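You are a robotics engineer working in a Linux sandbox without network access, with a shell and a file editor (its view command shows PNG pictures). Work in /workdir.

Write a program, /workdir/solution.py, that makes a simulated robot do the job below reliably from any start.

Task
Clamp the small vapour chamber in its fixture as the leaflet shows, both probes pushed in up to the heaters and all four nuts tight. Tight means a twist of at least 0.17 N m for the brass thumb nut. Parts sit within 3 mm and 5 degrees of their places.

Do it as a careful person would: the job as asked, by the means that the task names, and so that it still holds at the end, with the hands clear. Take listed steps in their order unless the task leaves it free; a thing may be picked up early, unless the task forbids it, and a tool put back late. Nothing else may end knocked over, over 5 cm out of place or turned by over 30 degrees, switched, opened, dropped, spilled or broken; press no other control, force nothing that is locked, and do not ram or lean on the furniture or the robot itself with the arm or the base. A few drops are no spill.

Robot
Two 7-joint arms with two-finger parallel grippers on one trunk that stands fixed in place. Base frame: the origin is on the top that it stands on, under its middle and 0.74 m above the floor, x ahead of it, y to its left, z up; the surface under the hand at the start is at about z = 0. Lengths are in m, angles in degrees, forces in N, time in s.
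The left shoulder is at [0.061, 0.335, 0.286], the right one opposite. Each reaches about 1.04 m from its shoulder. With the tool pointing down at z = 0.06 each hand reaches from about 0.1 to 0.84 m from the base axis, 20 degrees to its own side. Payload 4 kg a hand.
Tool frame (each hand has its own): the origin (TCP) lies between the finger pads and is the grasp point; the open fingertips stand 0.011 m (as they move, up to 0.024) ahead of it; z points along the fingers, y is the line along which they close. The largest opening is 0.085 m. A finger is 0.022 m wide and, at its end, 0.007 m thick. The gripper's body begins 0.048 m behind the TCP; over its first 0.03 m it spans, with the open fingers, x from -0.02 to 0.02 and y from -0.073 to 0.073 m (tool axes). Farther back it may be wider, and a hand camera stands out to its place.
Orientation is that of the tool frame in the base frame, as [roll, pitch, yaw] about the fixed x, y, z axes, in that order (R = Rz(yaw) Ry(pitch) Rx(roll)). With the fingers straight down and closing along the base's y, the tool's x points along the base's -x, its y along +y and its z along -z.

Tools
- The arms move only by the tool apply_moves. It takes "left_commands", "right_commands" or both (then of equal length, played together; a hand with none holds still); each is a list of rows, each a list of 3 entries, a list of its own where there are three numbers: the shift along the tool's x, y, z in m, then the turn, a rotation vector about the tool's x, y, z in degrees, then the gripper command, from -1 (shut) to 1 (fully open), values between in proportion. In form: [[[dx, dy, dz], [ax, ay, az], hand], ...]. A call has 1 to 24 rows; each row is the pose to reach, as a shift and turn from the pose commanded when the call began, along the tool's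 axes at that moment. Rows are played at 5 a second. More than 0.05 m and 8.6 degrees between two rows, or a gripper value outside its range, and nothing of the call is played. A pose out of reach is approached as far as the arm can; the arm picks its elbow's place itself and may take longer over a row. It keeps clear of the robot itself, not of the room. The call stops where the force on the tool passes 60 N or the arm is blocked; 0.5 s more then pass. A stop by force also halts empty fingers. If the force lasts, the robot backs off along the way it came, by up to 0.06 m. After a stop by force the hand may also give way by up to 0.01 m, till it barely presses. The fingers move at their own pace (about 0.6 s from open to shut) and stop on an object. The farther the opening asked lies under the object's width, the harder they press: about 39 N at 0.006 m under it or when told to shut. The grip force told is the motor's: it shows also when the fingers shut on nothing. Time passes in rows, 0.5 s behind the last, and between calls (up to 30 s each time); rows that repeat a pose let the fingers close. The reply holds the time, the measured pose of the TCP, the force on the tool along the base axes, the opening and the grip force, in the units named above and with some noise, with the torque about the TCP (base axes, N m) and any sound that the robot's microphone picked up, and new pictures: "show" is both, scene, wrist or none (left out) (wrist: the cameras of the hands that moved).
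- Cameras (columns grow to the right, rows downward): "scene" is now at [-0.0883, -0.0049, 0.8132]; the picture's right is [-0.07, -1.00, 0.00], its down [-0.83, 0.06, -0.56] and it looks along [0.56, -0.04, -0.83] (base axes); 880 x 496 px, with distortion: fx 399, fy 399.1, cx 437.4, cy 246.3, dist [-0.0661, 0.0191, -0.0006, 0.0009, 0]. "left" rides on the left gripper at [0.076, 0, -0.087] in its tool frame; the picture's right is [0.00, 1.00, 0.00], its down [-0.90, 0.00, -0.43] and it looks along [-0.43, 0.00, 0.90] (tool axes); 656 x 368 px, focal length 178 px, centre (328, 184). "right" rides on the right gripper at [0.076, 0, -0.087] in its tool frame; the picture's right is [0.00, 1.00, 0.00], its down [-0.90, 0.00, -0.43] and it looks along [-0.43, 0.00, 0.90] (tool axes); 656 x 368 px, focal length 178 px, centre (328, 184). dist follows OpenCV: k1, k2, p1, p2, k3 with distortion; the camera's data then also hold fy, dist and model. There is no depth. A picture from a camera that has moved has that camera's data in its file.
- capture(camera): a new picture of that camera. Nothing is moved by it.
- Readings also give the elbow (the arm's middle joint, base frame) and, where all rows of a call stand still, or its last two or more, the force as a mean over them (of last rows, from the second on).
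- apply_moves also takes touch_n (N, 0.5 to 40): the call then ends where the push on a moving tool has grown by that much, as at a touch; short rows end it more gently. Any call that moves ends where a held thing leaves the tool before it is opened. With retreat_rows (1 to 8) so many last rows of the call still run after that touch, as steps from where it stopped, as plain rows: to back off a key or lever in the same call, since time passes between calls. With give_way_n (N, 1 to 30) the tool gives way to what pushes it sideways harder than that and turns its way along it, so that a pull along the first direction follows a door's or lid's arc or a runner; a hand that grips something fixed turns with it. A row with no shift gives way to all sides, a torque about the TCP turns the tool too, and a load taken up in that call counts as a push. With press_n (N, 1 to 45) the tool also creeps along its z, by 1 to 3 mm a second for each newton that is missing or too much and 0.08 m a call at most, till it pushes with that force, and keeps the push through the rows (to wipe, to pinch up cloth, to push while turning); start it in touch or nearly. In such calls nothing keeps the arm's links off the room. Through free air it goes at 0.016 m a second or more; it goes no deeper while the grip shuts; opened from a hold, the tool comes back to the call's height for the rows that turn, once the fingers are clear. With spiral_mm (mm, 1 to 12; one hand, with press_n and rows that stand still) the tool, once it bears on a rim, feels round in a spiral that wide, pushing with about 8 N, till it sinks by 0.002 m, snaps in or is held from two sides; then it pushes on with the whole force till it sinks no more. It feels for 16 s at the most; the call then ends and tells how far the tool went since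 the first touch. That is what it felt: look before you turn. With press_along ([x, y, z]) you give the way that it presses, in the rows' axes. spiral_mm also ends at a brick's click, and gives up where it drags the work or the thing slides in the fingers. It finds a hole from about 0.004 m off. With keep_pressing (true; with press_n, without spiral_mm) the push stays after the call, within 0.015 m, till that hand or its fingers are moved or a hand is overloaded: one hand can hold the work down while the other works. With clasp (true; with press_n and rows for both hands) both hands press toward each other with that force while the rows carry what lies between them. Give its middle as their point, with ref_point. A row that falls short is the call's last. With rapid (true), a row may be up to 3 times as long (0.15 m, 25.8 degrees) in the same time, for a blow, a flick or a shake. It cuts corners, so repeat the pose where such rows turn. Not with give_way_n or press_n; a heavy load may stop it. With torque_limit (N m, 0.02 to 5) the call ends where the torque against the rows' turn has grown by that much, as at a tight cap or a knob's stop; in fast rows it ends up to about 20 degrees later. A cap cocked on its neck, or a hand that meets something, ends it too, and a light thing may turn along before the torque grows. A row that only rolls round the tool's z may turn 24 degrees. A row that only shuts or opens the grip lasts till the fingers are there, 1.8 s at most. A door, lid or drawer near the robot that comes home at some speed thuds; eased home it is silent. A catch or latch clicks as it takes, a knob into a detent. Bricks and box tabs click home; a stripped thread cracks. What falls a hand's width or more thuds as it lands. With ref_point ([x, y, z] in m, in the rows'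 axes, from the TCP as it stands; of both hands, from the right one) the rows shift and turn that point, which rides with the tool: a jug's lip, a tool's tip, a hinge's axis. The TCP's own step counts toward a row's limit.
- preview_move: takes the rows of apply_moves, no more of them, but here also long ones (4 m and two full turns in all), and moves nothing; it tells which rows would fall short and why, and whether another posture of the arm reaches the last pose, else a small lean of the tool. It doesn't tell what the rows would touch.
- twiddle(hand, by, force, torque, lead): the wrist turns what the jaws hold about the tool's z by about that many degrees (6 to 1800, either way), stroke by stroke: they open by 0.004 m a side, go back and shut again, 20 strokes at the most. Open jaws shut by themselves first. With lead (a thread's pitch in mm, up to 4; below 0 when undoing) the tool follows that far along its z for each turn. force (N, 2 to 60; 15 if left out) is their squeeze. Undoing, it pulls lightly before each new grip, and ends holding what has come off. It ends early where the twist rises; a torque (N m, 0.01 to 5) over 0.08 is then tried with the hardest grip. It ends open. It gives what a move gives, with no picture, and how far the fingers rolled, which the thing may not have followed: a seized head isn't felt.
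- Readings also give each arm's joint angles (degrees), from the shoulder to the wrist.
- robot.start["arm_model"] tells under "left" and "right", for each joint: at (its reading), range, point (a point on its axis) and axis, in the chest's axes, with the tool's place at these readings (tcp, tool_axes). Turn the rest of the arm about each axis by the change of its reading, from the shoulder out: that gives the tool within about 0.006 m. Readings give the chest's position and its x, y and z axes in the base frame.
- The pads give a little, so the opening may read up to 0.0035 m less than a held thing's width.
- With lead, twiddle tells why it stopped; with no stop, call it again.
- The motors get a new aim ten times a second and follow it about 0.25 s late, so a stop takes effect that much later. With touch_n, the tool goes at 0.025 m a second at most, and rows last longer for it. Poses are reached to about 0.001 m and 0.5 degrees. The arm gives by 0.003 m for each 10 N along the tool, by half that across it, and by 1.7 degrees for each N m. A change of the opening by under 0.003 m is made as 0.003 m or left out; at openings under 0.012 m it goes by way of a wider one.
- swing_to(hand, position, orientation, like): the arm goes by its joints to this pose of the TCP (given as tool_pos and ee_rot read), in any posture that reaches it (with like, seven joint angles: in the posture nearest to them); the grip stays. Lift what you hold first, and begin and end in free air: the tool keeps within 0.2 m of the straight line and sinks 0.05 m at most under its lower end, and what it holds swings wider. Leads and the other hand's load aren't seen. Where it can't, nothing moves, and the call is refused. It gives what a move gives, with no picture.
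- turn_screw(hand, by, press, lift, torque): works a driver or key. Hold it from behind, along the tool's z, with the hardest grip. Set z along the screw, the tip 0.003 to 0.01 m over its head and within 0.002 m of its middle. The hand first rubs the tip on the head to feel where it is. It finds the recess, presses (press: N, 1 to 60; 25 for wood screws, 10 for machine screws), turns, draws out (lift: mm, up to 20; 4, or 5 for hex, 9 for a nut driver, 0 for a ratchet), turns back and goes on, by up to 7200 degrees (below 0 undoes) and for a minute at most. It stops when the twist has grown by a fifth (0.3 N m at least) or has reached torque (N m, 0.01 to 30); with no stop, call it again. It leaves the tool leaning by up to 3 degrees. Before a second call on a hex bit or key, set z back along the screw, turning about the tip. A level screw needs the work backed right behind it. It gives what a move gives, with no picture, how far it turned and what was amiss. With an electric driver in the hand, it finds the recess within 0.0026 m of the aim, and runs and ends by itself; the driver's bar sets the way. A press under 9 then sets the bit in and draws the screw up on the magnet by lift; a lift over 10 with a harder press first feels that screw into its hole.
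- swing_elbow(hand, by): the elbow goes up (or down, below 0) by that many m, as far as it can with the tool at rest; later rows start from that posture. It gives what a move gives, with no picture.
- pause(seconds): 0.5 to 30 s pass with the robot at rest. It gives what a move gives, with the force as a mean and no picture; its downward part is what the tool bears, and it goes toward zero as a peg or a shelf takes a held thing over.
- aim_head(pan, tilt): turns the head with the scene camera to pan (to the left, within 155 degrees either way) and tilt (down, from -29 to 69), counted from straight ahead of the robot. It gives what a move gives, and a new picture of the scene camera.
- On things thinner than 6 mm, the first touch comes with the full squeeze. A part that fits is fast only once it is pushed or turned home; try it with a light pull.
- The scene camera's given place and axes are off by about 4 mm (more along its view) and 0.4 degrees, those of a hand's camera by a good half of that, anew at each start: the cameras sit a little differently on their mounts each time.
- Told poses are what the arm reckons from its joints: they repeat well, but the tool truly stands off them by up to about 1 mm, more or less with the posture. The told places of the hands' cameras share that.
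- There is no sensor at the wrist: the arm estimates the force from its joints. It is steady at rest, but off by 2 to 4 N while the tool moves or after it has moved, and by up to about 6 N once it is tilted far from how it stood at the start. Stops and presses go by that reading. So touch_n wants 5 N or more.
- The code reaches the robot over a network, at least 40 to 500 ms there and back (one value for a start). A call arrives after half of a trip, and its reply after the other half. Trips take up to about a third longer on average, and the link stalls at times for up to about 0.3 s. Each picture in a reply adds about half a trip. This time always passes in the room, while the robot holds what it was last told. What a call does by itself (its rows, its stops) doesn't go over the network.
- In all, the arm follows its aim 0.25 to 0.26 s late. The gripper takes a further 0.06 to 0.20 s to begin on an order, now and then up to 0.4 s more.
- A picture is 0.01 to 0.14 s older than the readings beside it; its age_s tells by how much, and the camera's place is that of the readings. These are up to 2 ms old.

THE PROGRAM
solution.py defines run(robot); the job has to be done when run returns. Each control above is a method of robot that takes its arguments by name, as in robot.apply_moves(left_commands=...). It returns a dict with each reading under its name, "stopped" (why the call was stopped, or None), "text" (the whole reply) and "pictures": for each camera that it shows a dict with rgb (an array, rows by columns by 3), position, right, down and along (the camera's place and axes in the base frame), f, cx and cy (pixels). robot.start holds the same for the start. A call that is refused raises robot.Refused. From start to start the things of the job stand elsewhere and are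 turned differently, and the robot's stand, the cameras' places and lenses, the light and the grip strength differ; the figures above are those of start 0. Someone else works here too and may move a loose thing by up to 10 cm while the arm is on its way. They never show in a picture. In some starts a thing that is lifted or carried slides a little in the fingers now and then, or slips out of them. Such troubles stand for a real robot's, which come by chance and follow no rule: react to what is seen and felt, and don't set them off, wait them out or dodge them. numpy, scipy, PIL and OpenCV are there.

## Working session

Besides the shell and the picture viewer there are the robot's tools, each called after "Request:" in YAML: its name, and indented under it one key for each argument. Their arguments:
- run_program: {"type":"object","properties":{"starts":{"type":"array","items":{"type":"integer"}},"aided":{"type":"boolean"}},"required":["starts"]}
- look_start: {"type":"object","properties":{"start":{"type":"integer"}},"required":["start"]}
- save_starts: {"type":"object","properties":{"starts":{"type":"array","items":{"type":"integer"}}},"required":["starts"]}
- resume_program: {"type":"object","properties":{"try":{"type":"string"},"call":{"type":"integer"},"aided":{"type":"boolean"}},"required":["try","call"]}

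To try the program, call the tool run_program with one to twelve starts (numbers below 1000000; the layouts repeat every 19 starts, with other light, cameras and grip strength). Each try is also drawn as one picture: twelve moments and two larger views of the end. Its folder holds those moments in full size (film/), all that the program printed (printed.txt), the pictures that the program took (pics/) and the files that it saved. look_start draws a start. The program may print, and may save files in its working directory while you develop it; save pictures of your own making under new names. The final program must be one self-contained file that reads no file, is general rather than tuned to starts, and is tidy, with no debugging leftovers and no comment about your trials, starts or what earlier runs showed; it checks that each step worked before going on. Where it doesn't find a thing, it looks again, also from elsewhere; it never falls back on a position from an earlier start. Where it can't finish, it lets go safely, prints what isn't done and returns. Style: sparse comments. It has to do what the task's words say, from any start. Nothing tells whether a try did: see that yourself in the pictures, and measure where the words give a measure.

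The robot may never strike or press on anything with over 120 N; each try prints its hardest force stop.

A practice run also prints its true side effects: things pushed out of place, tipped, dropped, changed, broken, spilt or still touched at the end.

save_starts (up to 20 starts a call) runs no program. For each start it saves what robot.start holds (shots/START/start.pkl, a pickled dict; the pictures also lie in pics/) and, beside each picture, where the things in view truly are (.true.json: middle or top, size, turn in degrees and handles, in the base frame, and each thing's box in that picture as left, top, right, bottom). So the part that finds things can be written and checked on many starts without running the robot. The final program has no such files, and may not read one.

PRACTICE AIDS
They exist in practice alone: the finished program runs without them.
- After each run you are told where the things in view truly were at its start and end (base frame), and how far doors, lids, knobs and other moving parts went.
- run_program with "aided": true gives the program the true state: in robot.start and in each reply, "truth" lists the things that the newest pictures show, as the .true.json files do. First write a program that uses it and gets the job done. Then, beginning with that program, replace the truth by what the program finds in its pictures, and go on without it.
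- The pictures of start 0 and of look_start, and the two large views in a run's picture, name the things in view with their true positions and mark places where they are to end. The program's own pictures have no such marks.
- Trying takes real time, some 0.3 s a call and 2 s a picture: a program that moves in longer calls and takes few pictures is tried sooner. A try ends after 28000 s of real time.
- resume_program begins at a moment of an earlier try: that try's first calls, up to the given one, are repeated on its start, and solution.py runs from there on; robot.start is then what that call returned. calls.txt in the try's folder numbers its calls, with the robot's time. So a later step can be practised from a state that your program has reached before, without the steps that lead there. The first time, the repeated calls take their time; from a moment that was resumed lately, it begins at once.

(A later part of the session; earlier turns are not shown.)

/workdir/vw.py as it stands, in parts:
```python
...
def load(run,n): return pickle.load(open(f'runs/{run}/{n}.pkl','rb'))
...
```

View /workdir/tmp/a.png

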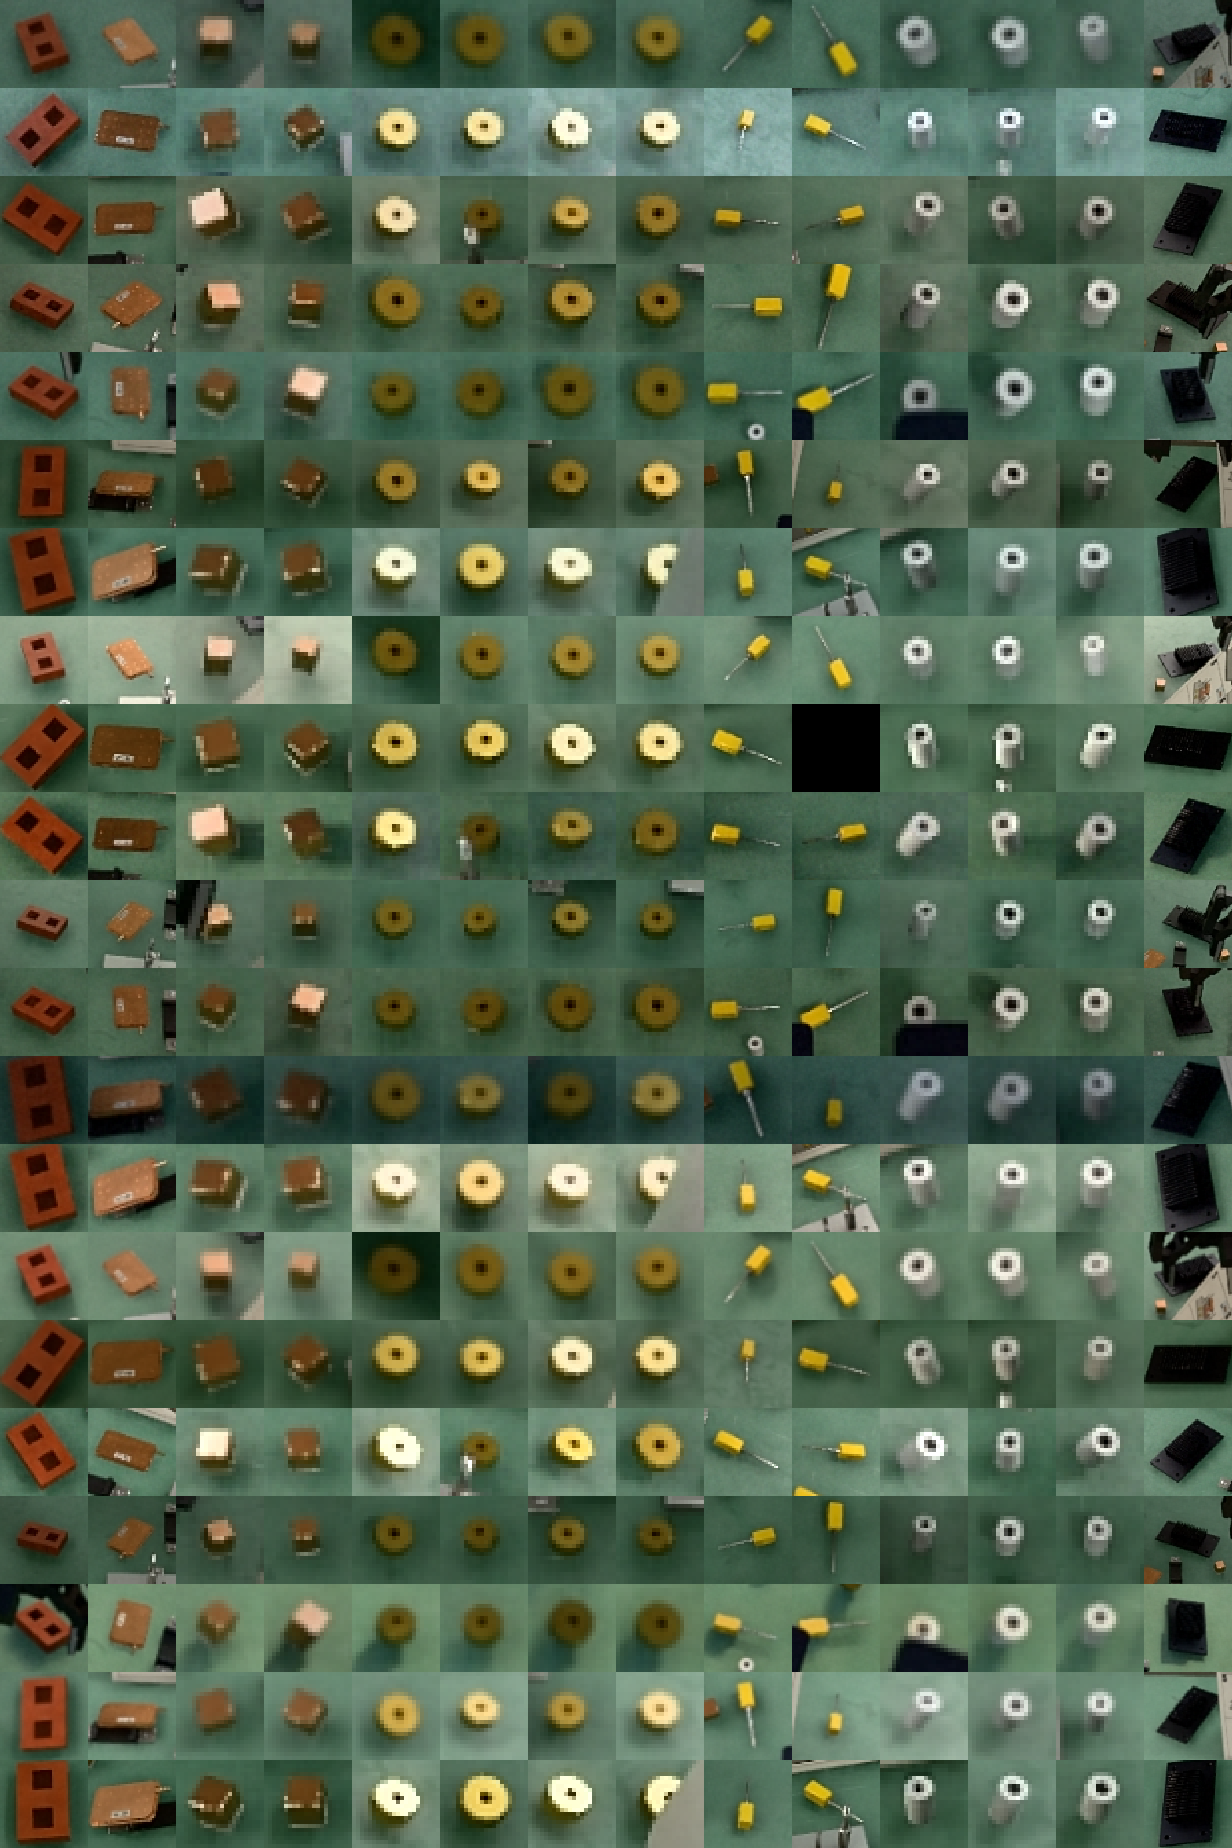

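```bash
mkdir -p /workdir/src; cd /workdir; cat > src/a_geometry.py <<'E'
"""Builds the vapour chamber test stack in the order of its leaflet.

Lengths are in mm, angles in degrees, poses are 4x4 matrices in the base frame.
"""
import itertools

import cv2
import numpy as np
from numpy.linalg import inv, norm
from scipy.spatial import ConvexHull
from scipy.spatial.transform import Rotation

# ---------------------------------------------------------------- geometry

X, Y, Z = np.eye(3)
CORNERS = np.array(list(itertools.product((-1.0, 1.0), repeat=3)))


def frame(x=0.0, y=0.0, z=0.0, yaw=0.0, pitch=0.0, roll=0.0):
    pose = np.eye(4)
    pose[:3, :3] = Rotation.from_euler("xyz", [roll, pitch, yaw], degrees=True).as_matrix()
    pose[:3, 3] = x, y, z
    return pose


def moved(pose, shift=(0, 0, 0), turn=(0, 0, 0)):
    """The pose shifted, and turned about its own origin, along the outer axes."""
    out = pose.copy()
    out[:3, :3] = Rotation.from_rotvec(turn, degrees=True).as_matrix() @ pose[:3, :3]
    out[:3, 3] += shift
    return out


def at_height(pose, z):
    return moved(pose, Z * (z - pose[2, 3]))


def apply(pose, points):
    return np.asarray(points, float) @ pose[:3, :3].T + pose[:3, 3]


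def turn_between(a, b):
    return Rotation.from_matrix(b[:3, :3] @ a[:3, :3].T).as_rotvec(degrees=True)


def distance(a, b):
    return norm(a[:2, 3] - b[:2, 3])


def heading(vector):
    return np.degrees(np.arctan2(vector[1], vector[0]))


def yaw_of(pose):
    return heading(pose[:3, 1]) - 90


def tilt_of(pose):
    return np.degrees(np.arccos(min(1.0, abs(pose[2, 2]))))


def wrap(angle, period=360):
    return (angle + period / 2) % period - period / 2


def box(x, y, z):
    """A box from its ranges, as the matrix that maps the cube of side 2 onto it."""
    ranges = np.array([x, y, z], float)
    out = np.diag([*np.abs(ranges[:, 1] - ranges[:, 0]) / 2, 1])
    out[:3, 3] = ranges.mean(1)
    return out


def beam(a, b, width, depth):
    """A box from point a to point b; its width lies as nearly along x as it can."""
    along = np.subtract(b, a) / 2
    third = np.cross(along, X + 1e-6 * Y)
    third /= norm(third)
    out = np.eye(4)
    out[:3, :3] = np.c_[np.cross(third, along) / norm(along) * width / 2, along, third * depth / 2]
    out[:3, 3] = a + along
    return out


def corners(boxes):
    return np.einsum("nij,kj->nki", boxes[:, :3, :3], CORNERS) + boxes[:, None, :3, 3]


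def gap(first, second):
    """A lower bound on the distance between two sets of boxes, by separating axes."""
    ends = [b[:, :3, :3].transpose(0, 2, 1) for b in (first, second)]
    offsets = first[:, None, :3, 3] - second[None, :, :3, 3]
    spans = [np.abs(e).sum(1) for e in ends]
    rough = (np.abs(offsets) - spans[0][:, None] - spans[1][None]).max(2)
    i, j = np.nonzero(rough < 30)
    if not len(i):
        return 30.0
    a, b = ends[0][i], ends[1][j]
    axes = np.concatenate([a, b, np.cross(a[:, :, None], b[:, None]).reshape(-1, 9, 3) + 1e-6], 1)
    axes /= norm(axes, axis=2, keepdims=True)
    reach = np.abs(axes @ np.concatenate([a, b], 1).transpose(0, 2, 1)).sum(2)
    return min(30.0, (np.abs(axes @ offsets[i, j][:, :, None])[..., 0] - reach).max(1).min())


def hidden(points, eye, boxes):
    """Which of the points have a box between them and the eye."""
    if not len(boxes):
        return np.zeros(len(points), bool)
    back = inv(boxes)
    start = (back[:, :3, :3] @ eye + back[:, :3, 3])[:, :, None]
    way = back[:, :3, :3] @ (points - eye).T + 1e-9
    one, two = (-1 - start) / way, (1 - start) / way
    enter, leave = np.minimum(one, two).max(1), np.maximum(one, two).min(1)
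    return ((enter < leave) & (enter < 1) & (enter > 0)).any(0)


# ---------------------------------------------------------------- models

def outline(x, y, cut=0.0):
    return np.array([(sx * (x - a), sy * (y - b))
                     for sx, sy in ((1, 1), (-1, 1), (-1, -1), (1, -1))
                     for a, b in (((0, cut), (cut, 0))[::sx * sy] if cut else ((0, 0),))])


def circle(radius, sides=24):
    angles = np.arange(sides) * 2 * np.pi / sides
    return radius * np.c_[np.cos(angles), np.sin(angles)]


def level(points, z):
    return np.c_[points, np.full(len(points), z)]


def prism(points, low, high):
    return np.r_[level(points, low), level(points, high)]


def bevelled(x, y, z, bevel):
    return np.concatenate([CORNERS * (np.array([x, y, z]) - bevel + bevel * a) for a in (X, Y, Z)])


class Shape:
    """A convex body, further lines that show on it, and boxes for the room that it takes."""

    def __init__(self, body, boxes, lines=(), screens=(), step=1.3):
        self.body, self.boxes = body, np.array(boxes)
        self.screens = np.array(screens).reshape(-1, 4, 4)
        self.half = np.abs(body).max(0)
        hull = ConvexHull(body)
        normals = hull.equations[:, :3]
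        segments = []
        for face, (vertices, others) in enumerate(zip(hull.simplices, hull.neighbors)):
            for k, other in enumerate(others):
                if other > face and normals[face] @ normals[other] < 0.9999:
                    segments.append((*body[np.delete(vertices, k)], normals[face], normals[other], 0))
        for points, normal in lines:
            pairs = zip(points, np.roll(points, -1, 0)) if len(points) > 2 else [points]
            segments += [(a, b, normal, 0 * normal, 1) for a, b in pairs]
        rows = []
        for a, b, first, second, drawn in segments:
            count = max(1, round(norm(b - a) / step))
            rows += [np.r_[a + (b - a) * (k + 0.5) / count, (b - a) / count, first, second, drawn]
                     for k in range(count)]
        self.points, self.steps, self.first, self.second, drawn = np.split(np.array(rows), [3, 6, 9, 12], 1)
        self.drawn = drawn[:, 0] > 0

    def edges(self, eye):
        """Points on the edges that show from the eye, and the short steps along them."""
        sight = eye - self.points
        first, second = (sight * self.first).sum(1), (sight * self.second).sum(1)
        shown = np.where(self.drawn, first > 0.25 * norm(sight, axis=1), first * second < 0)
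        shown &= ~hidden(self.points, eye, self.screens)
        return self.points[shown], self.steps[shown]

    def rest_height(self, pose):
        return -(self.body @ pose[2, :3]).min()


def ring(radius, half, bore):
    lines = [(level(circle(r, n), s * half), s * Z) for s in (1, -1) for r, n in ((radius, 24), (bore, 12))]
    return Shape(prism(circle(radius), -half, half), [box((-radius, radius), (-radius, radius), (-half, half))], lines)


STUDS = [(-28, 62), (28, -62), (28, 62), (-28, -62)]
PINS = [(-28, 33), (-28, -33), (28, 33), (28, -33), (-11, 43), (-11, -43)]
POCKETS = [20, -20]
PLATE_TOP, PIN_TOP, SHOULDER_TOP, STUD_TOP = 12, 47, 45, 89
PROBE_TIP = 64
FINS = box((-38, 38), (-25, 25), (3, 29))

# Each part has its origin in the middle of its body, x along it and z up.
SHAPES = {
    "cradle": Shape(prism(outline(40, 25), -9, 9), [box((-40, 40), (-25, 25), (-9, 9))],
                    [(level(outline(10.25, 10.25) + (x, 0), 9), Z) for x in POCKETS]),
    "heater": Shape(bevelled(10, 10, 11.5, 1), [box((-10, 10), (-10, 10), (-11.5, 11.5))],
                    [(level(outline(9.5, 9.5), s * 11), s * Z) for s in (1, -1)]),
    "probe": Shape(bevelled(16, 8, 8, 1.5), [box((-16, 16), (-8, 8), (-8, 8)), box((16, PROBE_TIP), (-2, 2), (-2, 2))],
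                   [(np.array([(22, y, 0), (PROBE_TIP - 1, y, 0)]), Z) for y in (1.2, -1.2)],
                   [box((-16, 16), (-6, 6), (-6, 6))]),
    "chamber": Shape(prism(outline(40, 25, 5), -1, 1), [box((-40, 40), (-25, 25), (-2, 2)), box((40, 54), (10, 14), (-2, 2))],
                     [(level(outline(11.5, 3.7) - (0, 16), 2.2), Z)]
                     + [(np.array([(41, y, 0), (53, y, 0)]), Z) for y in (10.5, 13.5)]),
    "sink": Shape(prism(outline(75, 40), -3, 3), [box((-75, 75), (-40, 40), (-3, 3)), FINS], screens=[FINS]),
    "sleeve": ring(8, 13, 3.5),
    "nut": ring(12.2, 8.5, 3.2),
}
NEEDED = {"cradle": 1, "heater": 2, "probe": 2, "chamber": 1, "sink": 1, "sleeve": 4, "nut": 4}
SYMMETRY = {"cradle": 180, "heater": 90, "probe": 360, "chamber": 360, "sink": 180, "sleeve": 0, "nut": 0}

# The fixture has its origin on the bench amid the studs, x toward its back.
POSTS = ([box((x - 7, x + 7), (y - 7, y + 7), (PLATE_TOP, SHOULDER_TOP)) for x, y in STUDS]
         + [box((x - 3, x + 3), (y - 3, y + 3), (PLATE_TOP, STUD_TOP)) for x, y in STUDS]
         + [box((x - 2.5, x + 2.5), (y - 2.5, y + 2.5), (PLATE_TOP, PIN_TOP)) for x, y in PINS])
PLATE = Shape(np.r_[level(outline(90, 75)[:, ::-1], 10.5), level(outline(88.5, 73.5)[:, ::-1], 12)] - (23, 0, 0),
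              [box((-98, 52), (-90, 90), (0, PLATE_TOP)), box((-35, -11), (-114, 114), (0, 6))] + POSTS,
              screens=POSTS, step=2.5)

# The leaflet has its origin in the middle of its foot, x toward its back.
SHEET = np.array([(0, -210, 3), (0, 210, 3), (188, 210, 263), (188, -210, 263)], float)
LEAFLET = Shape(np.r_[SHEET, SHEET + (1, 0, -1)],
                [frame(yaw=90) @ beam((0, -5, 0), (0, -193, 260), 420, 12), box((110, 600), (-210, 210), (0, 140)),
                 box((185, 600), (-260, 260), (0, 275))], step=8)
E
cat > tmp/col2.py <<'E'
import sys; sys.path.insert(0,'/workdir'); sys.path.insert(0,'/workdir/src')
from a_geometry import *
import pickle,json
np.set_printoptions(precision=2,suppress=True,linewidth=200)
S={}; mats=[]
def P(pic,pts):
    d=pts/1e3-pic['position']; q=np.c_[d@pic['right'],d@pic['down'],d@pic['along']]
    K=np.array([[pic['f'],0,pic['cx']-.5],[0,pic.get('fy',pic['f']),pic['cy']-.5],[0,0,1]])
    return cv2.projectPoints(q,np.zeros(3),np.zeros(3),K,pic.get('dist',np.zeros(5)))[0][:,0]
for i in range(57):
  d=pickle.load(open(f'shots/{i}/start.pkl','rb'))
  for c in 'scene','left','right':
    pic=d['pictures'][c]; im=pic['rgb'].astype(np.float32)+6
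    r=np.log(im[...,0]/im[...,1]); b=np.log(im[...,2]/im[...,1])
    g=(r<-.12)&(r+b<-.25)&(b<.15)&(b>-.6)&(im[...,1]>40)
    m=np.array([np.median(r[g]),np.median(b[g]),np.median(im[...,1][g])]); 
    gr=(abs(r-m[0]-.42)<.15)&(abs(b-m[1]-.17)<.12)&(im[...,1]>40)&(im.max(2)<250)
    mats.append([*m,g.mean(),np.median(r[gr])-m[0],np.median(b[gr])-m[1]])
    r=r-m[0]-.42; b=b-m[1]-.17; L=np.log(im.mean(2)/m[2])
    for t in json.load(open(f'shots/{i}/pics/000_{c}.true.json'))['things']:
        n=t['name'].split()[-1]
        if n=='leaflet' or 'box' not in t: continue
        bx=t['box']
        if bx[0]<3 or bx[1]<3 or bx[2]>im.shape[1]-4 or bx[3]>im.shape[0]-4 or min(bx[2]-bx[0],bx[3]-bx[1])<8: continue
        T=frame(*np.array(t['centre'])*1e3,t['yaw'])
        if n=='probe': T=T@frame(yaw=90,y=-24)
        pts={'cradle':[(0,0,9),(0,18,9),(0,-18,9)],'heater':[(0,0,11),(3,3,11),(-3,-3,11)],'probe':[(0,0,6),(6,0,6),(-6,0,6)],'chamber':[(-7,5,2),(10,0,2),(-25,0,2)],'sink':[(0,0,10),(55,0,-10),(-55,0,-10)],'sleeve':[(5.5,0,13),(-5.5,0,13),(0,5.5,13),(0,-5.5,13),(0,0,0)],'nut':[(7,0,8),(-7,0,8),(0,7,8),(0,-7,8)]}[n]
        uv=P(pic,apply(T,pts)); uv+=np.array([bx[0]+bx[2],bx[1]+bx[3]])/2-.5-P(pic,np.array([t['centre']])*1e3)[0] if n in('heater','nut','sleeve') else 0
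        u,v=np.round(uv).astype(int).T
        if u.min()<0 or v.min()<0 or u.max()>=im.shape[1] or v.max()>=im.shape[0]: continue
        S.setdefault(n,[]).append([np.median(a[v,u]) for a in (r,b,L)])
        if n in('heater','nut','sleeve'):
            u,v=np.round(P(pic,apply(T,level(circle(30,12),-10)))).astype(int).T.clip(0,np.array([[im.shape[1]-1],[im.shape[0]-1]]))
            S.setdefault('mat',[]).append([np.median(a[v,u]) for a in (r,b,L)])
print(np.percentile(mats,[0,5,50,95,100],axis=0))
im=np.full((600,1500,3),255,np.uint8)
col=dict(cradle=(0,0,255),heater=(0,100,160),probe=(0,220,220),chamber=(255,0,255),sink=(0,0,0),sleeve=(255,120,0),nut=(0,140,100),mat=(0,220,0))
for x in np.arange(-1,1.6,.5): cv2.line(im,(int(300+x*280),0),(int(300+x*280),599),(200,200,200)); cv2.line(im,(int(1050+x*280),0),(int(1050+x*280),599),(200,200,200))
for y in np.arange(-2.5,1,.5): cv2.line(im,(0,int(100-y*200)),(749,int(100-y*200)),(200,200,200)); cv2.line(im,(750,int(200-y*150)),(1499,int(200-y*150)),(200,200,200))
for n,a in S.items():
    a=np.array(a); print(n,len(a),np.percentile(a,[3,50,97],axis=0).T.ravel())
    for r,b,L in a: cv2.circle(im,(int(300+r*280),int(100-b*200)),2,col[n],-1); cv2.circle(im,(int(1050+r*280),int(200-L*150)),2,col[n],-1)
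cv2.imwrite('tmp/a.png',im)
E
python3 tmp/col2.py
```

```text
[[ -0.44  -0.36  86.     0.19   0.27   0.06]
 [ -0.37  -0.26  99.     0.24   0.28   0.07]
 [ -0.28  -0.2  121.     0.32   0.3    0.1 ]
 [ -0.22  -0.11 155.     0.42   0.34   0.14]
 [ -0.2   -0.06 176.     0.51   0.38   0.16]]
cradle 106 [ 0.27  0.67  0.85 -1.17 -0.66 -0.15 -0.7  -0.47 -0.04]
heater 280 [-0.04  0.27  0.39 -0.94 -0.5  -0.04 -0.73 -0.24  0.74]
mat 1301 [-0.51 -0.41 -0.28 -0.22 -0.17 -0.11 -0.43 -0.17  0.09]
probe 249 [-0.09  0.05  0.12 -2.81 -1.62 -0.52 -0.27  0.2   0.47]
chamber 161 [-0.07  0.26  0.4  -0.99 -0.47 -0.03 -0.76 -0.26  0.64]
sink 155 [-0.3  -0.09  0.15 -0.34  0.04  0.29 -2.79 -1.95 -0.21]
sleeve 474 [-0.19 -0.14 -0.08 -0.05 -0.02  0.03  0.4   0.58  0.73]
nut 547 [-0.12  0.04  0.12 -1.55 -0.9  -0.14 -0.63 -0.09  0.71]
```

View /workdir/tmp/a.png

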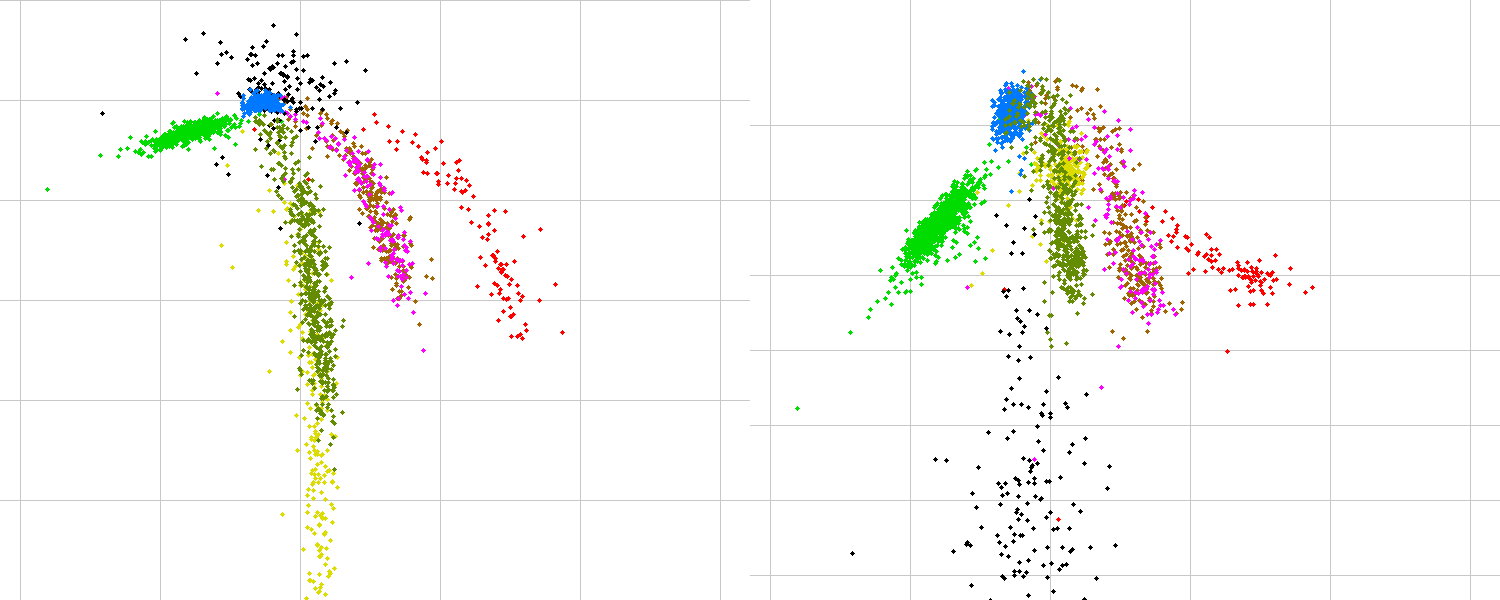

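```bash
cd /workdir; cat > src/b_vision.py <<'E'


# ---------------------------------------------------------------- pictures

NO_BOXES = np.zeros((0, 4, 4))
OPPONENT = np.array([[0.25, 0.35, 0.2], [1.1, -1.1, 0.0], [0.35, 0.35, -0.7]], np.float32)
FLAT = (20, 20, 0, 0, 0, 20)


def sample(image, uv, how=cv2.INTER_LINEAR):
    """The image at points given as (rows, columns, 2)."""
    return cv2.remap(image, np.ascontiguousarray(uv, np.float32), None, how, borderMode=cv2.BORDER_REPLICATE)


class View:
    """A picture, balanced on the green mat and sorted by colour, with the pose of its camera."""

    def __init__(self, picture, screens=NO_BOXES):
        self.focal = np.array([picture["f"], picture.get("fy", picture["f"])])
        self.centre = np.array([picture["cx"], picture["cy"]]) - 0.5
        self.told = np.eye(4)
        axes = np.c_[picture["right"], picture["down"], picture["along"]]
        self.told[:3, :3] = Rotation.from_matrix(axes).as_matrix()
        self.told[:3, 3] = np.multiply(picture["position"], 1000)
        self.pose = self.told
        self.screens = screens
        rgb = np.asarray(picture["rgb"], np.float32)
        if picture.get("dist") is not None:
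            lens = np.array([[self.focal[0], 0, self.centre[0]], [0, self.focal[1], self.centre[1]], [0, 0, 1]])
            rgb = cv2.undistort(rgb, lens, np.asarray(picture["dist"], float))
        self.size = np.array(rgb.shape[1::-1])
        self.sort_colours(cv2.GaussianBlur(rgb, (0, 0), 0.6))

    def sort_colours(self, rgb):
        red, blue = (np.log((rgb[..., k] + 6) / (rgb[..., 1] + 6)) for k in (0, 2))
        green = (red < -0.12) & (red + blue < -0.25) & (blue < 0.15) & (blue > -0.6) & (rgb[..., 1] > 35)
        if green.mean() > 0.02:
            cast = np.exp([-0.31 - np.median(red[green]), 0, -0.16 - np.median(blue[green])])
            gains = cast * 120 / np.median(rgb[..., 1][green])
        else:
            gains = np.ones(3)
        glare = rgb[..., 1] > 235
        rgb = rgb * gains.astype(np.float32)
        self.image = rgb @ OPPONENT.T
        hue, depth, value = cv2.split(cv2.cvtColor(cv2.GaussianBlur(rgb, (0, 0), 0.6), cv2.COLOR_RGB2HSV))
        hue = wrap(hue - 90) + 90
        warm = (depth > 0.17) & (depth * value > 14)
        mat = (hue > 95) & (hue < 190) & (depth > 0.085) & (depth * value > 7) & (value > 22) & ~glare
        self.value = value
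        self.colours = {
            "mat": mat,
            "red": warm & (hue < 19),
            "copper": warm & (hue > 14) & (hue < 37),
            "yellow": warm & (hue > 35) & (hue < 68),
            "pale": (depth < 0.17) & (value > 60) & ~mat | glare,
            "glare": glare,
            "black": (value < 45) & ~mat & ~warm | (value < 150) & (depth < 0.3) & (hue > 200),
        }

    @property
    def eye(self):
        return self.pose[:3, 3]

    def project(self, points):
        local = (points - self.eye) @ self.pose[:3, :3]
        return local[..., :2] / np.maximum(local[..., 2:], 1) * self.focal + self.centre

    def ground(self, uv, z):
        """Where the rays of these pixels meet the level z."""
        uv = np.atleast_2d(uv)
        rays = np.c_[(uv - self.centre) / self.focal, np.ones(len(uv))] @ self.pose[:3, :3].T
        return self.eye + rays * (z - self.eye[2]) / np.minimum(rays[:, 2:], -1e-3)

    def sees(self, points, margin=3):
        uv = self.project(points)
        within = ((uv > margin) & (uv < self.size - 1 - margin)).all(1)
        return within & ~hidden(points, self.eye, self.screens)

    def has(self, colour, points):
        uv = np.clip(np.round(self.project(points)), 0, self.size - 1).astype(int)
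        return self.colours[colour][uv[..., 1], uv[..., 0]]

    def pixel(self, point):
        """The size of a pixel at that point."""
        return max(1.0, (point - self.eye) @ self.pose[:3, 2]) / self.focal[0]

    def edges(self, shape, pose):
        """The visible edge points of a shape, with their pixels, normals and lengths in the picture."""
        points, steps = shape.edges(apply(inv(pose), self.eye))
        points, steps = apply(pose, points), steps @ pose[:3, :3].T
        seen = self.sees(points)
        points, steps = points[seen], steps[seen]
        uv = self.project(points)
        along = self.project(points + steps) - uv
        length = norm(along, axis=1) + 1e-9
        return points, uv, along[:, ::-1] * (1, -1) / length[:, None], length

    def contrast(self, uv, normals, half=0.75, how=cv2.INTER_LINEAR):
        return norm(sample(self.image, uv + half * normals, how) - sample(self.image, uv - half * normals, how), axis=-1)

    def nearest_edges(self, uv, normals, reach):
        """How far along each normal the likeliest edge lies, and how much it counts."""
        offsets = np.arange(-reach - 1, reach + 1.01, 0.25)
        strength = self.contrast(uv[:, None] + normals[:, None] * offsets[:, None], normals[:, None], 0.5, cv2.INTER_CUBIC)
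        before, middle, after = strength[:, :-2], strength[:, 1:-1], strength[:, 2:]
        merit = middle * np.exp(-0.5 * (offsets[1:-1] / (0.7 * reach)) ** 2) * (middle >= before) * (middle >= after)
        rows, best = np.arange(len(uv)), merit.argmax(1)
        a, b, c = before[rows, best], middle[rows, best], after[rows, best]
        shift = offsets[1:-1][best] + 0.125 * (a - c) / np.minimum(a - 2 * b + c, -1e-6)
        return shift, np.clip((b - 4) / 12, 0, 1) * (merit[rows, best] > 0)


def edge_equations(shape, pose, view, reach):
    """Linear equations for the pose of a shape and of the camera, with errors and weights."""
    points, uv, normals, length = view.edges(shape, pose)
    if len(points) < 4:
        return np.zeros((0, 12)), np.zeros(0), np.zeros(0)
    error, weight = view.nearest_edges(uv, normals, reach)
    slope = np.stack([((view.project(points + 0.1 * a) - uv) * normals).sum(1) * 10 for a in (X, Y, Z)], 1)
    by_shape = np.c_[slope, np.radians(np.cross(points - pose[:3, 3], slope))]
    axes = view.pose[:3, :3]
    by_camera = -np.c_[slope @ axes, np.radians(np.cross(points - view.eye, slope)) @ axes]
    return np.c_[by_shape, by_camera], error, weight * np.minimum(length, 1.5)


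def fit(shape, pose, views, freedom=FLAT, reach=3.0, axes=np.eye(3), mount=None):
    """Moves a shape till its edges lie on those in the views.

    freedom tells how far off its shift and turn along the axes may be. With mount, the
    camera's offset on the hand is fitted too and returned as well.
    """
    scale = np.r_[freedom, (0,) * 6 if mount is None else (4, 4, 4, 0.25, 0.25, 0.25)]
    basis = np.eye(12)
    basis[:3, :3] = basis[3:6, 3:6] = axes
    basis = basis * scale
    total = np.zeros(12)
    for width in (reach, max(1.5, 0.6 * reach), max(1.2, 0.35 * reach), 1.2, 1.0):
        rows, error, weight = (np.concatenate(a) for a in zip(*(edge_equations(shape, pose, v, width) for v in views)))
        rows = rows @ basis
        step = np.zeros(12)
        for _ in range(4):
            trust = 1.5 * weight / (1 + ((error - rows @ step) / (0.35 * width)) ** 2)
            step = np.linalg.solve(rows.T * trust @ rows + np.eye(12), rows.T * trust @ error - total)
        total += step
        change = basis @ step
        pose = moved(pose, change[:3], change[3:6])
        if mount is not None:
            mount = mount @ moved(np.eye(4), change[6:9], change[9:])
            for view in views:
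                view.pose = view.told @ mount
    return pose if mount is None else (pose, mount)


def support(shape, pose, view):
    """The share of a shape's visible edges that the picture bears out."""
    points, uv, normals, length = view.edges(shape, pose)
    if length.sum() < 10:
        return 0.0
    error, weight = view.nearest_edges(uv, normals, 1.5)
    return float(np.average(weight * np.exp(-0.5 * (error / 0.6) ** 2), weights=length))


def best_match(shape, poses, shifts, view, half=1.0):
    """Of the poses, each tried at all the shifts, the one that lies best on the picture's edges."""
    best = (0.0, poses[0])
    for pose in poses:
        points, _, normals, length = view.edges(shape, pose)
        if len(points) < 4:
            continue
        some = slice(None, None, 1 + len(points) // 120)
        strength = view.contrast(view.project(points[some] + shifts[:, None]), normals[some], half)
        scores = strength / (strength + 40) @ length[some] / length[some].sum()
        if scores.max() > best[0]:
            best = (scores.max(), moved(pose, shifts[scores.argmax()]))
    return best[1]


def lattice(reach, step, first=X, second=Y):
    ticks = np.arange(-round(reach / step), round(reach / step) + 1) * step
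    return np.array([a * first + b * second for a in ticks for b in ticks])


# ---------------------------------------------------------------- finding things

COLOUR = {"cradle": "red", "heater": "copper", "chamber": "copper", "probe": "yellow", "nut": "yellow",
          "sleeve": "pale", "sink": "black"}
SHINY = ("heater", "chamber", "nut")
AREAS = {"cradle": (1500, 8000), "heater": (120, 1500), "chamber": (1200, 7000), "probe": (200, 1600),
         "nut": (130, 1600), "sleeve": (60, 1100), "sink": (4000, 26000)}
LYING = frame(roll=90)


class Part:
    def __init__(self, kind, pose, score=1.0, pixel=0.0):
        self.kind, self.pose, self.score, self.pixel = kind, pose, score, pixel
        self.shape = SHAPES[kind]

    @property
    def boxes(self):
        return self.pose @ self.shape.boxes

    @property
    def spot(self):
        return self.pose[:3, 3]


def likeness(kind, pose, view):
    """How well edges and colours in the view agree with such a part in that pose, from 0 to 1."""
    shape = SHAPES[kind]
    hull = cv2.convexHull(view.project(apply(pose, shape.body)).astype(np.float32))[:, 0]
    low = np.clip(hull.min(0) - 9, 0, view.size).astype(int)
    high = np.clip(hull.max(0) + 10, 0, view.size).astype(int)
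    if (high - low).min() < 12:
        return 0.0
    mask = cv2.fillConvexPoly(np.zeros((high - low)[::-1], np.uint8), np.round((hull - low) * 16).astype(np.int32), 1, shift=4)
    away = cv2.distanceTransform(1 - mask, cv2.DIST_L2, 3)
    inside, around = cv2.erode(mask, None) > 0, (away > 1.5) & (away < 5)
    if not inside.any() or not around.any():
        return 0.0
    window = {name: a[low[1]:high[1], low[0]:high[0]] for name, a in view.colours.items()}
    own = window[COLOUR[kind]] | (kind in SHINY) & window["glare"]
    foreign = window["mat"] | (kind == "sleeve") & (window["yellow"] | window["copper"])
    filled = min(1.0, own[inside].mean() / 0.55) * (1 - foreign[inside].mean())
    apart = (1 - 0.8 * own[around].mean()) * min(1.0, 0.4 + 1.2 * window["mat"][around].mean())
    return float(np.sqrt(support(shape, pose, view)) * filled * apart * marks(kind, pose, view))


def marks(kind, pose, view):
    """Tells parts of a like colour apart by the bore, which only nuts and sleeves have."""
    if kind not in ("nut", "sleeve", "probe", "heater") or tilt_of(pose) > 45:
        return 1.0
    top = pose[:3, 3] + Z * SHAPES[kind].half[2]
    spots = top + level(np.r_[[(0, 0)], circle(5.8, 8)], 0)
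    light = sample(view.value, view.project(spots)[None])[0]
    bore = np.clip((1 - light[0] / (np.median(light[1:]) + 1)) / 0.25, 0, 1)
    return 0.6 + 0.4 * bore if kind in ("nut", "sleeve") else 1 - 0.5 * bore


def stances(kind, yaws):
    """The ways in which a part may rest on the bench, in groups of like poses."""
    turns = np.arange(0, 180, 12.0)
    if kind in ("sleeve", "nut"):
        return [[frame()], [frame(yaw=a) @ LYING for a in turns]]
    if kind == "heater":
        return [[frame(yaw=a / 2) for a in turns]]
    ends = (0, 180) if SYMMETRY[kind] == 360 else (0,)
    groups = [[frame(yaw=a + end) for a in yaws] for end in ends]
    if kind == "chamber":
        groups += [[frame(yaw=a + end, roll=roll) for a in yaws] for end in ends for roll in (-20, 20)]
    return groups


def recognise(kind, spot, yaw, view, floor=0.0):
    """The best reading of a patch at that spot as a part of this kind."""
    shape = SHAPES[kind]
    pixel = view.pixel(spot)
    size = shape.half.max()
    shifts = lattice(max(4.0, 2 * pixel, 0.2 * size), max(0.9 * pixel, 0.035 * size))
    best = None
    for group in stances(kind, yaw + np.arange(-12, 13, 4.0)):
        poses = [moved(p, (spot[0], spot[1], floor + shape.rest_height(p))) for p in group]
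        pose = fit(shape, best_match(shape, poses, shifts, view), [view], reach=2)
        score = likeness(kind, pose, view) * (1 if tilt_of(pose) < 1 else 0.9)
        if best is None or score > best.score:
            best = Part(kind, pose, score, pixel)
    return best


def patches(view, colour):
    mask = view.colours[colour].astype(np.uint8)
    if colour in ("pale", "black"):
        mask = cv2.morphologyEx(mask, cv2.MORPH_OPEN, np.ones((2, 2) if colour == "pale" else (3, 3), np.uint8))
    if colour != "pale":
        mask = cv2.morphologyEx(mask, cv2.MORPH_CLOSE, np.ones((3, 3), np.uint8))
    contours, _ = cv2.findContours(mask, cv2.RETR_LIST, cv2.CHAIN_APPROX_NONE)
    return [c[:, 0].astype(float) for c in contours if len(c) >= 8 and cv2.contourArea(c, True) < 0]


def detect(view, wanted, kinds=tuple(NEEDED)):
    """The parts that a view shows on the bench where wanted(spot) holds."""
    found = []
    for colour in ("red", "copper", "yellow", "pale", "black", "glare"):
        likely = [k for k in kinds if COLOUR[k] == colour or colour == "glare" and k in SHINY + ("sleeve",)]
        for contour in patches(view, colour) if likely else ():
            for kind in likely:
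                height = SHAPES[kind].half[2] * (1.6 if colour == "glare" or kind == "sink" else 1.2)
                rim = view.ground(contour, height)[:, :2].astype(np.float32)
                middle, sides, angle = cv2.minAreaRect(rim)
                spot = np.r_[middle, height]
                area = cv2.contourArea(cv2.convexHull(rim))
                if AREAS[kind][0] < area < AREAS[kind][1] and wanted(spot) and view.sees(spot[None])[0]:
                    found.append(recognise(kind, spot, angle + 90 * (sides[0] < sides[1]), view))
    parts = []
    for part in sorted(found, key=lambda p: -p.score):
        if part.score > 0.3 and all(gap(part.boxes[:1], other.boxes[:1]) > -6 for other in parts):
            parts.append(part)
    return parts


def find_fixture(view):
    """The fixture's pose and how sure it is: a grey oblong on green, with posts toward its back."""
    step = 4
    xs, ys = np.arange(-100, 1100, step), np.arange(-750, 750, step)
    points = np.stack([*np.meshgrid(xs, ys, indexing="ij"), np.full((len(xs), len(ys)), PLATE_TOP)], -1)
    seen = view.sees(points.reshape(-1, 3)).reshape(points.shape[:2])
    grey, mat = ((view.has(c, points) & seen).astype(np.float32) for c in ("pale", "mat"))
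    cells = np.stack(np.meshgrid(*[np.arange(-38, 39) * step] * 2, indexing="ij"), -1)
    best = (0.0, frame())
    for yaw in range(0, 180, 4):
        outside = (np.abs(cells @ frame(yaw=yaw)[:2, :2]) - (75, 90)).max(2)
        face, border = ((outside < -2) & (outside > -22)).astype(np.float32), ((outside > 5) & (outside < 20)).astype(np.float32)
        scores = cv2.filter2D(grey, -1, face / face.sum()) * cv2.filter2D(mat, -1, border / border.sum())
        i, j = np.unravel_index(scores.argmax(), scores.shape)
        if scores[i, j] > best[0]:
            best = (scores[i, j], frame(xs[i], ys[j], 0, yaw))
    shafts = np.array([(x, y, z) for x, y in STUDS + PINS for z in range(16, 44, 4)], float)

    def posts_seen(pose):
        uv = view.project(apply(pose, shafts))[None]
        return sum(np.minimum(view.contrast(uv, n, 1.5), 40).mean() for n in np.eye(2))

    poses = [fit(PLATE, best[1] @ frame(yaw=end) @ frame(23), [view], reach=4) for end in (0, 180)]
    pose = max(poses, key=posts_seen)
    return pose, float(best[0]) * support(PLATE, pose, view)


def find_leaflet(view, fixture):
    """The pose of the leaflet behind the fixture, and how sure it is: a pale sheet on green."""
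    up, across = (SHEET[3] - SHEET[0]) / norm(SHEET[3] - SHEET[0]), np.linspace(-190, 190, 12)

    def border(margin):
        foot = [SHEET[0] * Z + y * Y - margin * up for y in across]
        return np.array(foot + [SHEET[0] * Z + s * (210 + margin) * Y + t * up for s in (1, -1) for t in range(20, 200, 25)])

    inner, outer = np.r_[border(-4), border(-12)], np.r_[border(6), border(16)]
    shifts = (lattice(150, 6) + 190 * X) @ fixture[:3, :3].T
    best = (0.0, fixture @ frame(120))
    for yaw in range(-24, 25, 2):
        pose = fixture @ frame(yaw=yaw)
        scores = (view.has("pale", apply(pose, inner) + shifts[:, None]).mean(1)
                  * view.has("mat", apply(pose, outer) + shifts[:, None]).mean(1))
        if scores.max() > best[0]:
            best = (scores.max(), moved(pose, shifts[scores.argmax()]))
    return fit(LEAFLET, best[1], [view], reach=2), float(best[0])
E
cat > build.sh <<'E'
#!/bin/sh
cd /workdir; cat src/[a-z]_*.py > core.py
E
chmod +x build.sh; ./build.sh
cat > tmp/det.py <<'E'
import sys; sys.path.insert(0,'/workdir')
from core import *
import pickle,json,time
np.set_printoptions(precision=1,suppress=True,linewidth=200)
def truth(i):
    T={}
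    for c in 'scene','left','right':
        for t in json.load(open(f'/workdir/shots/{i}/pics/000_{c}.true.json'))['things']: T[(t['name'],tuple(t['centre']))]=t
    out=[]
    for t in T.values():
        n=t['name'].split()[-1]; P=frame(*np.array(t['centre'])*1e3,t['yaw'])
        if n=='probe': P=P@frame(yaw=90,y=-24)
        if n=='chamber': P=P@frame(-7)
        out.append((n,P,t))
    return out
if __name__=='__main__':
  for i in map(int,sys.argv[1:]):
    d=pickle.load(open(f'/workdir/shots/{i}/start.pkl','rb')); t0=time.time()
    v=View(d['pictures']['scene']); F,s=find_fixture(v); L,ls=find_leaflet(v,F); t1=time.time()
    T=truth(i); lt=[P for n,P,t in T if n=='leaflet'][0]@frame(0,-96.5,-133,yaw=90)
    v.screens=np.r_[L@LEAFLET.boxes[:1],F@PLATE.boxes[:2]]
    parts=detect(v,lambda p:norm(p[:2])<1100 and apply(inv(L),p)[0]<220)
    line=f'{i} F {F[:2,3]} {yaw_of(F):.1f} {s:.2f} L {(inv(F)@L)[:2,3]} err {(inv(lt)@L)[:2,3]} {yaw_of(inv(lt)@L):.0f} {ls:.2f} t {t1-t0:.1f} {time.time()-t1:.1f}'
    used=set(); lo=1
    for n,P,t in T:
        if n=='leaflet': continue
        m=[p for p in parts if p.kind==n and distance(p.pose,P)<15]
        if not m: line+=f' MISS {n}{P[:2,3]}'; continue
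        used.add(id(m[0])); lo=min(lo,m[0].score)
        if SYMMETRY[n] and abs(wrap(yaw_of(m[0].pose)-yaw_of(P),SYMMETRY[n]))>12: line+=f' yaw:{n}'
        if abs(tilt_of(m[0].pose)-t['tilt'])>10: line+=f' tilt:{n}'
    line+=f' lo {lo:.2f}'+''.join(f' FP {p.kind}{p.spot[:2]}{p.score:.2f}' for p in parts if id(p) not in used)
    print(line,flush=True)
E
python3 tmp/det.py $(seq 0 18)
```

```text
0 F [513.5 -60.2] -89.6 0.88 L [106.6 -86.1] err [-8.1  8.1] 0 0.56 t 0.9 0.5 tilt:sleeve lo 0.63 FP chamber[641.6 172.5]0.72 FP sleeve[662.9 -66.7]0.64 FP sleeve[ -6.3 -39.2]0.44 FP sleeve[738.5 -70.9]0.33
1 F [511.  -65.2] -89.9 0.89 L [150.8  15.2] err [-4.5  4.5] 0 0.50 t 0.8 1.0 tilt:nut lo 0.63 FP chamber[747.   80.4]0.64 FP sleeve[662.1 -76.5]0.63 FP heater[702.1 -78.8]0.57 FP sleeve[ 814.9 -217.6]0.56 FP sleeve[ -1.  -39.2]0.47 FP probe[ -51.7 -422.5]0.40 FP sink[-128.7 -321.9]0.38 FP sink[-28.   10.8]0.35 FP heater[859.4 349.3]0.34 FP sleeve[738.9 -70.6]0.33 FP nut[721.2 -71.7]0.30
2 F [361.1  12.5] 0.2 0.87 L [135.2  31.9] err [-8.2  6.8] 1 0.80 t 0.8 0.8 MISS heater[260. 403.] tilt:nut lo 0.66 FP chamber[237.3 255.1]0.74 FP sleeve[251.9 415.2]0.67 FP sleeve[363.4 254.1]0.53 FP sleeve[-10.5 -44.3]0.44 FP sleeve[ 713.3 -234.8]0.42 FP sleeve[363.8 163.7]0.42 FP sleeve[706.4 405.2]0.40
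3 F [ 312.2 -144.1] -0.1 0.67 L [145.6   5. ] err [-9.8 -6.6] 0 0.95 t 0.8 1.3 MISS heater[379. -27.] MISS sleeve[413.  25.] lo 0.30 FP nut[370.  -32.8]0.86 FP chamber[184.3 178. ]0.68 FP sleeve[ 622.8 -749. ]0.44 FP sleeve[-1.6 41. ]0.43 FP sleeve[ -6.1 -48.5]0.43 FP sleeve[314.9  11. ]0.40 FP sink[-109.5    9.6]0.33 FP sleeve[-141.5 -571.8]0.32 FP sleeve[-139.3 -207.7]0.31 FP sleeve[-140.7 -478.7]0.31
4 F [371.8  14.1] -0.3 0.79 L [145.3 -13.6] err [1.5 2. ] 0 0.96 t 0.8 0.6 MISS heater[477. 159.] MISS heater[341. 469.] MISS probe[ 212.4 -319.1] tilt:sleeve tilt:nut tilt:nut tilt:nut tilt:nut lo 0.39 FP nut[480.4 161. ]0.85 FP chamber[247.6 171. ]0.75 FP nut[ 215.6 -314.7]0.72 FP sleeve[351.9 476.8]0.58 FP sleeve[  2.8 -41.9]0.37 FP sleeve[373.4 165.4]0.34
5 F [318.9 -90. ] -0.0 0.76 L [152.3  34.1] err [-0.3  1.5] -0 0.93 t 0.8 0.6 MISS heater[418. 216.] tilt:nut lo 0.58 FP nut[417.8 214.7]0.80 FP chamber[134.7 -28.2]0.67 FP sleeve[323. 152.]0.51 FP sleeve[310.9 353.9]0.48 FP sleeve[323.  62.]0.40 FP sink[385.9 545.2]0.39
6 F [371.1   8.4] -0.3 0.80 L [144.4  13.2] err [ 2.2 -4.5] -0 0.90 t 0.8 0.8 MISS heater[272. 401.] MISS sleeve[436.  13.] tilt:nut lo 0.67 FP chamber[210.  137.2]0.72 FP sleeve[375.2 160.4]0.53 FP sleeve[282.4 405. ]0.51 FP sleeve[  0.9 -43.1]0.50 FP sleeve[375.1 249.6]0.46
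7 F [317.1 -87.9] 0.2 0.81 L [150.7 -26.2] err [-4.7  0.4] -1 0.86 t 0.8 0.9 tilt:sleeve tilt:nut tilt:nut lo 0.70 FP chamber[109.3 -31.3]0.75 FP sleeve[321.3 150.8]0.48 FP nut[290.   10.8]0.47 FP nut[ 631.1 -694.6]0.47
8 F [369.   10.6] -0.5 0.73 L [153.7  17.9] err [-1.7  1.7] -0 0.83 t 0.8 0.7 MISS heater[292. 167.] MISS probe[ 329.9 -177.8] tilt:nut tilt:nut tilt:nut lo 0.37 FP nut[ 330.2 -176. ]0.85 FP nut[292.4 168.7]0.83 FP chamber[198.6 177.2]0.73 FP probe[ 298.7 -593.4]0.58 FP sleeve[ 710.1 -549.9]0.35 FP sleeve[ -8.4 -43.8]0.35
9 F [524.2 -73.5] -90.0 0.82 L [140.4 -19.2] err [ 4.9 26.2] -0 0.52 t 0.8 0.5 MISS cradle[900.  90.] MISS heater[ 724. -187.] MISS heater[676. 107.] MISS chamber[689.1  -8.5] MISS sink[ 833. -114.] MISS sleeve[ 562. -160.] lo 0.73 FP cradle[922.5  87.8]0.96 FP chamber[706.7 -11.9]0.92 FP heater[ 743.2 -193. ]0.89 FP heater[692.3 104.3]0.80 FP sleeve[ 578.3 -164.9]0.79 FP sleeve[675.9 -85. ]0.71 FP sleeve[ 16.2 -49.3]0.42 FP sink[-20.9  -3.9]0.41 FP sleeve[754.  -77.7]0.35
10 F [371.8 -47.8] -0.1 0.80 L [147.2  30.8] err [  4.6 -14.3] 0 0.86 t 0.9 0.7 lo 0.54 FP sleeve[374.7 105.8]0.45 FP sleeve[ -5.8 -49.9]0.33 FP sink[ 669.3 -727.1]0.33
11 F [374.8   8.7] 0.2 0.87 L [ 79.5 -24.9] err [ 6.9 -3.2] 0 0.86 t 0.9 0.7 lo 0.62 FP chamber[257.8 203.6]0.72 FP sleeve[  4.5 -46.8]0.48
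12 F [410.3 -81.3] -89.8 0.87 L [154.8  25.8] err [12.9 23.1] -0 0.62 t 0.9 0.6 MISS heater[646.  76.] MISS sink[ 788. -151.] lo 0.77 FP sleeve[561.5 -91.1]0.78 FP nut[648.4  66.6]0.77 FP chamber[730.5 246.8]0.68 FP sleeve[ 858.5 -389.8]0.42 FP sleeve[ -5.7 -58.7]0.40 FP probe[ 216.2 -442.1]0.32 FP sleeve[770.4 212.1]0.32
13 F [490.6  75.9] 89.9 0.80 L [155.3  52.1] err [ 8.8 -5.8] -1 0.61 t 0.9 0.6 tilt:chamber tilt:sleeve tilt:sleeve tilt:nut MISS nut[822. 286.] tilt:nut lo 0.60 FP chamber[335.9 -76. ]0.69 FP sleeve[330.2  83.2]0.64 FP sleeve[825.6 295.5]0.61 FP probe[1100.4   80.1]0.53 FP sleeve[ 818.5 -236.8]0.52 FP sleeve[-2. 49.]0.51 FP probe[247.7 429.3]0.41 FP sleeve[239.7  85.1]0.40 FP sleeve[-26.3 -27.8]0.32 FP sink[-26.7   9.1]0.32
14 F [369.9  56.6] 0.1 0.77 L [156.1  18.2] err [2.4 1.8] -0 0.69 t 0.9 1.1 MISS cradle[178. 163.] MISS heater[269. 471.] MISS heater[440. 298.] tilt:nut lo 0.76 FP nut[442.8 295.6]0.72 FP chamber[180.6 163.5]0.64 FP nut[343.7 154.8]0.60 FP probe[ 3.2 37.6]0.59 FP probe[374.6 250.3]0.57 FP sleeve[275.7 477.2]0.56 FP sleeve[-32.8  29.1]0.44 FP sleeve[-11.4 -50.1]0.37 FP sleeve[688.4 563.2]0.34 FP sleeve[372.3 299.7]0.34 FP heater[722.  620.1]0.30
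15 F [377.8  12.5] 0.0 0.86 L [99.1  0.7] err [ 9.4 -1.8] 0 0.75 t 0.9 0.8 MISS cradle[ 55. 181.] MISS probe[ 554.4 -273.4] tilt:nut lo 0.52 FP nut[ 563.8 -271.7]0.78 FP chamber[ 64.  185.1]0.68 FP sleeve[380.3 253.7]0.53 FP probe[ 315.  -589.6]0.53 FP probe[ 655.8 -589.4]0.49 FP sleeve[ 11.6 -44.1]0.49 FP sleeve[351.8 108.9]0.49
16 F [365.2  18.3] 0.3 0.74 L [147.   -2.3] err [-5.2  6.7] 0 0.75 t 0.9 1.2 MISS cradle[187.  34.] MISS heater[325. 235.] lo 0.58 FP nut[320.9 241.9]0.81 FP chamber[188.4  41.4]0.79 FP sleeve[ -3.2 -39.6]0.44 FP sleeve[-87.  -60.1]0.44 FP sleeve[370.  251.2]0.35 FP probe[714.2 537.1]0.34 FP sleeve[366.5 170.8]0.32 FP sleeve[ 712.5 -348.8]0.31 FP sleeve[-92.1  82.6]0.30
17 F [363.1 -91.1] -0.4 0.68 L [137.5  23.2] err [-7.8 -2.1] -1 0.90 t 0.9 0.8 lo 0.37 FP chamber[131.1 -54.6]0.80 FP sleeve[ -5.1 -42.2]0.56 FP sleeve[367.6 151.3]0.40 FP sink[394.5 543.8]0.40 FP sleeve[365.5  59.7]0.40
18 F [374.  -88.8] 0.6 0.81 L [144.9  40.7] err [6.1 6.9] 0 0.80 t 0.9 0.8 MISS heater[469. 188.] MISS heater[464.  46.] tilt:chamber lo 0.52 FP nut[473.7 192.5]0.76 FP nut[469.1  50.2]0.71 FP chamber[220.8  51.3]0.60 FP sleeve[ -0.1 -43.2]0.55 FP sleeve[331.5 335.5]0.41 FP sleeve[374.4  64.1]0.34 FP sink[ 679.6 -768.6]0.32
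```

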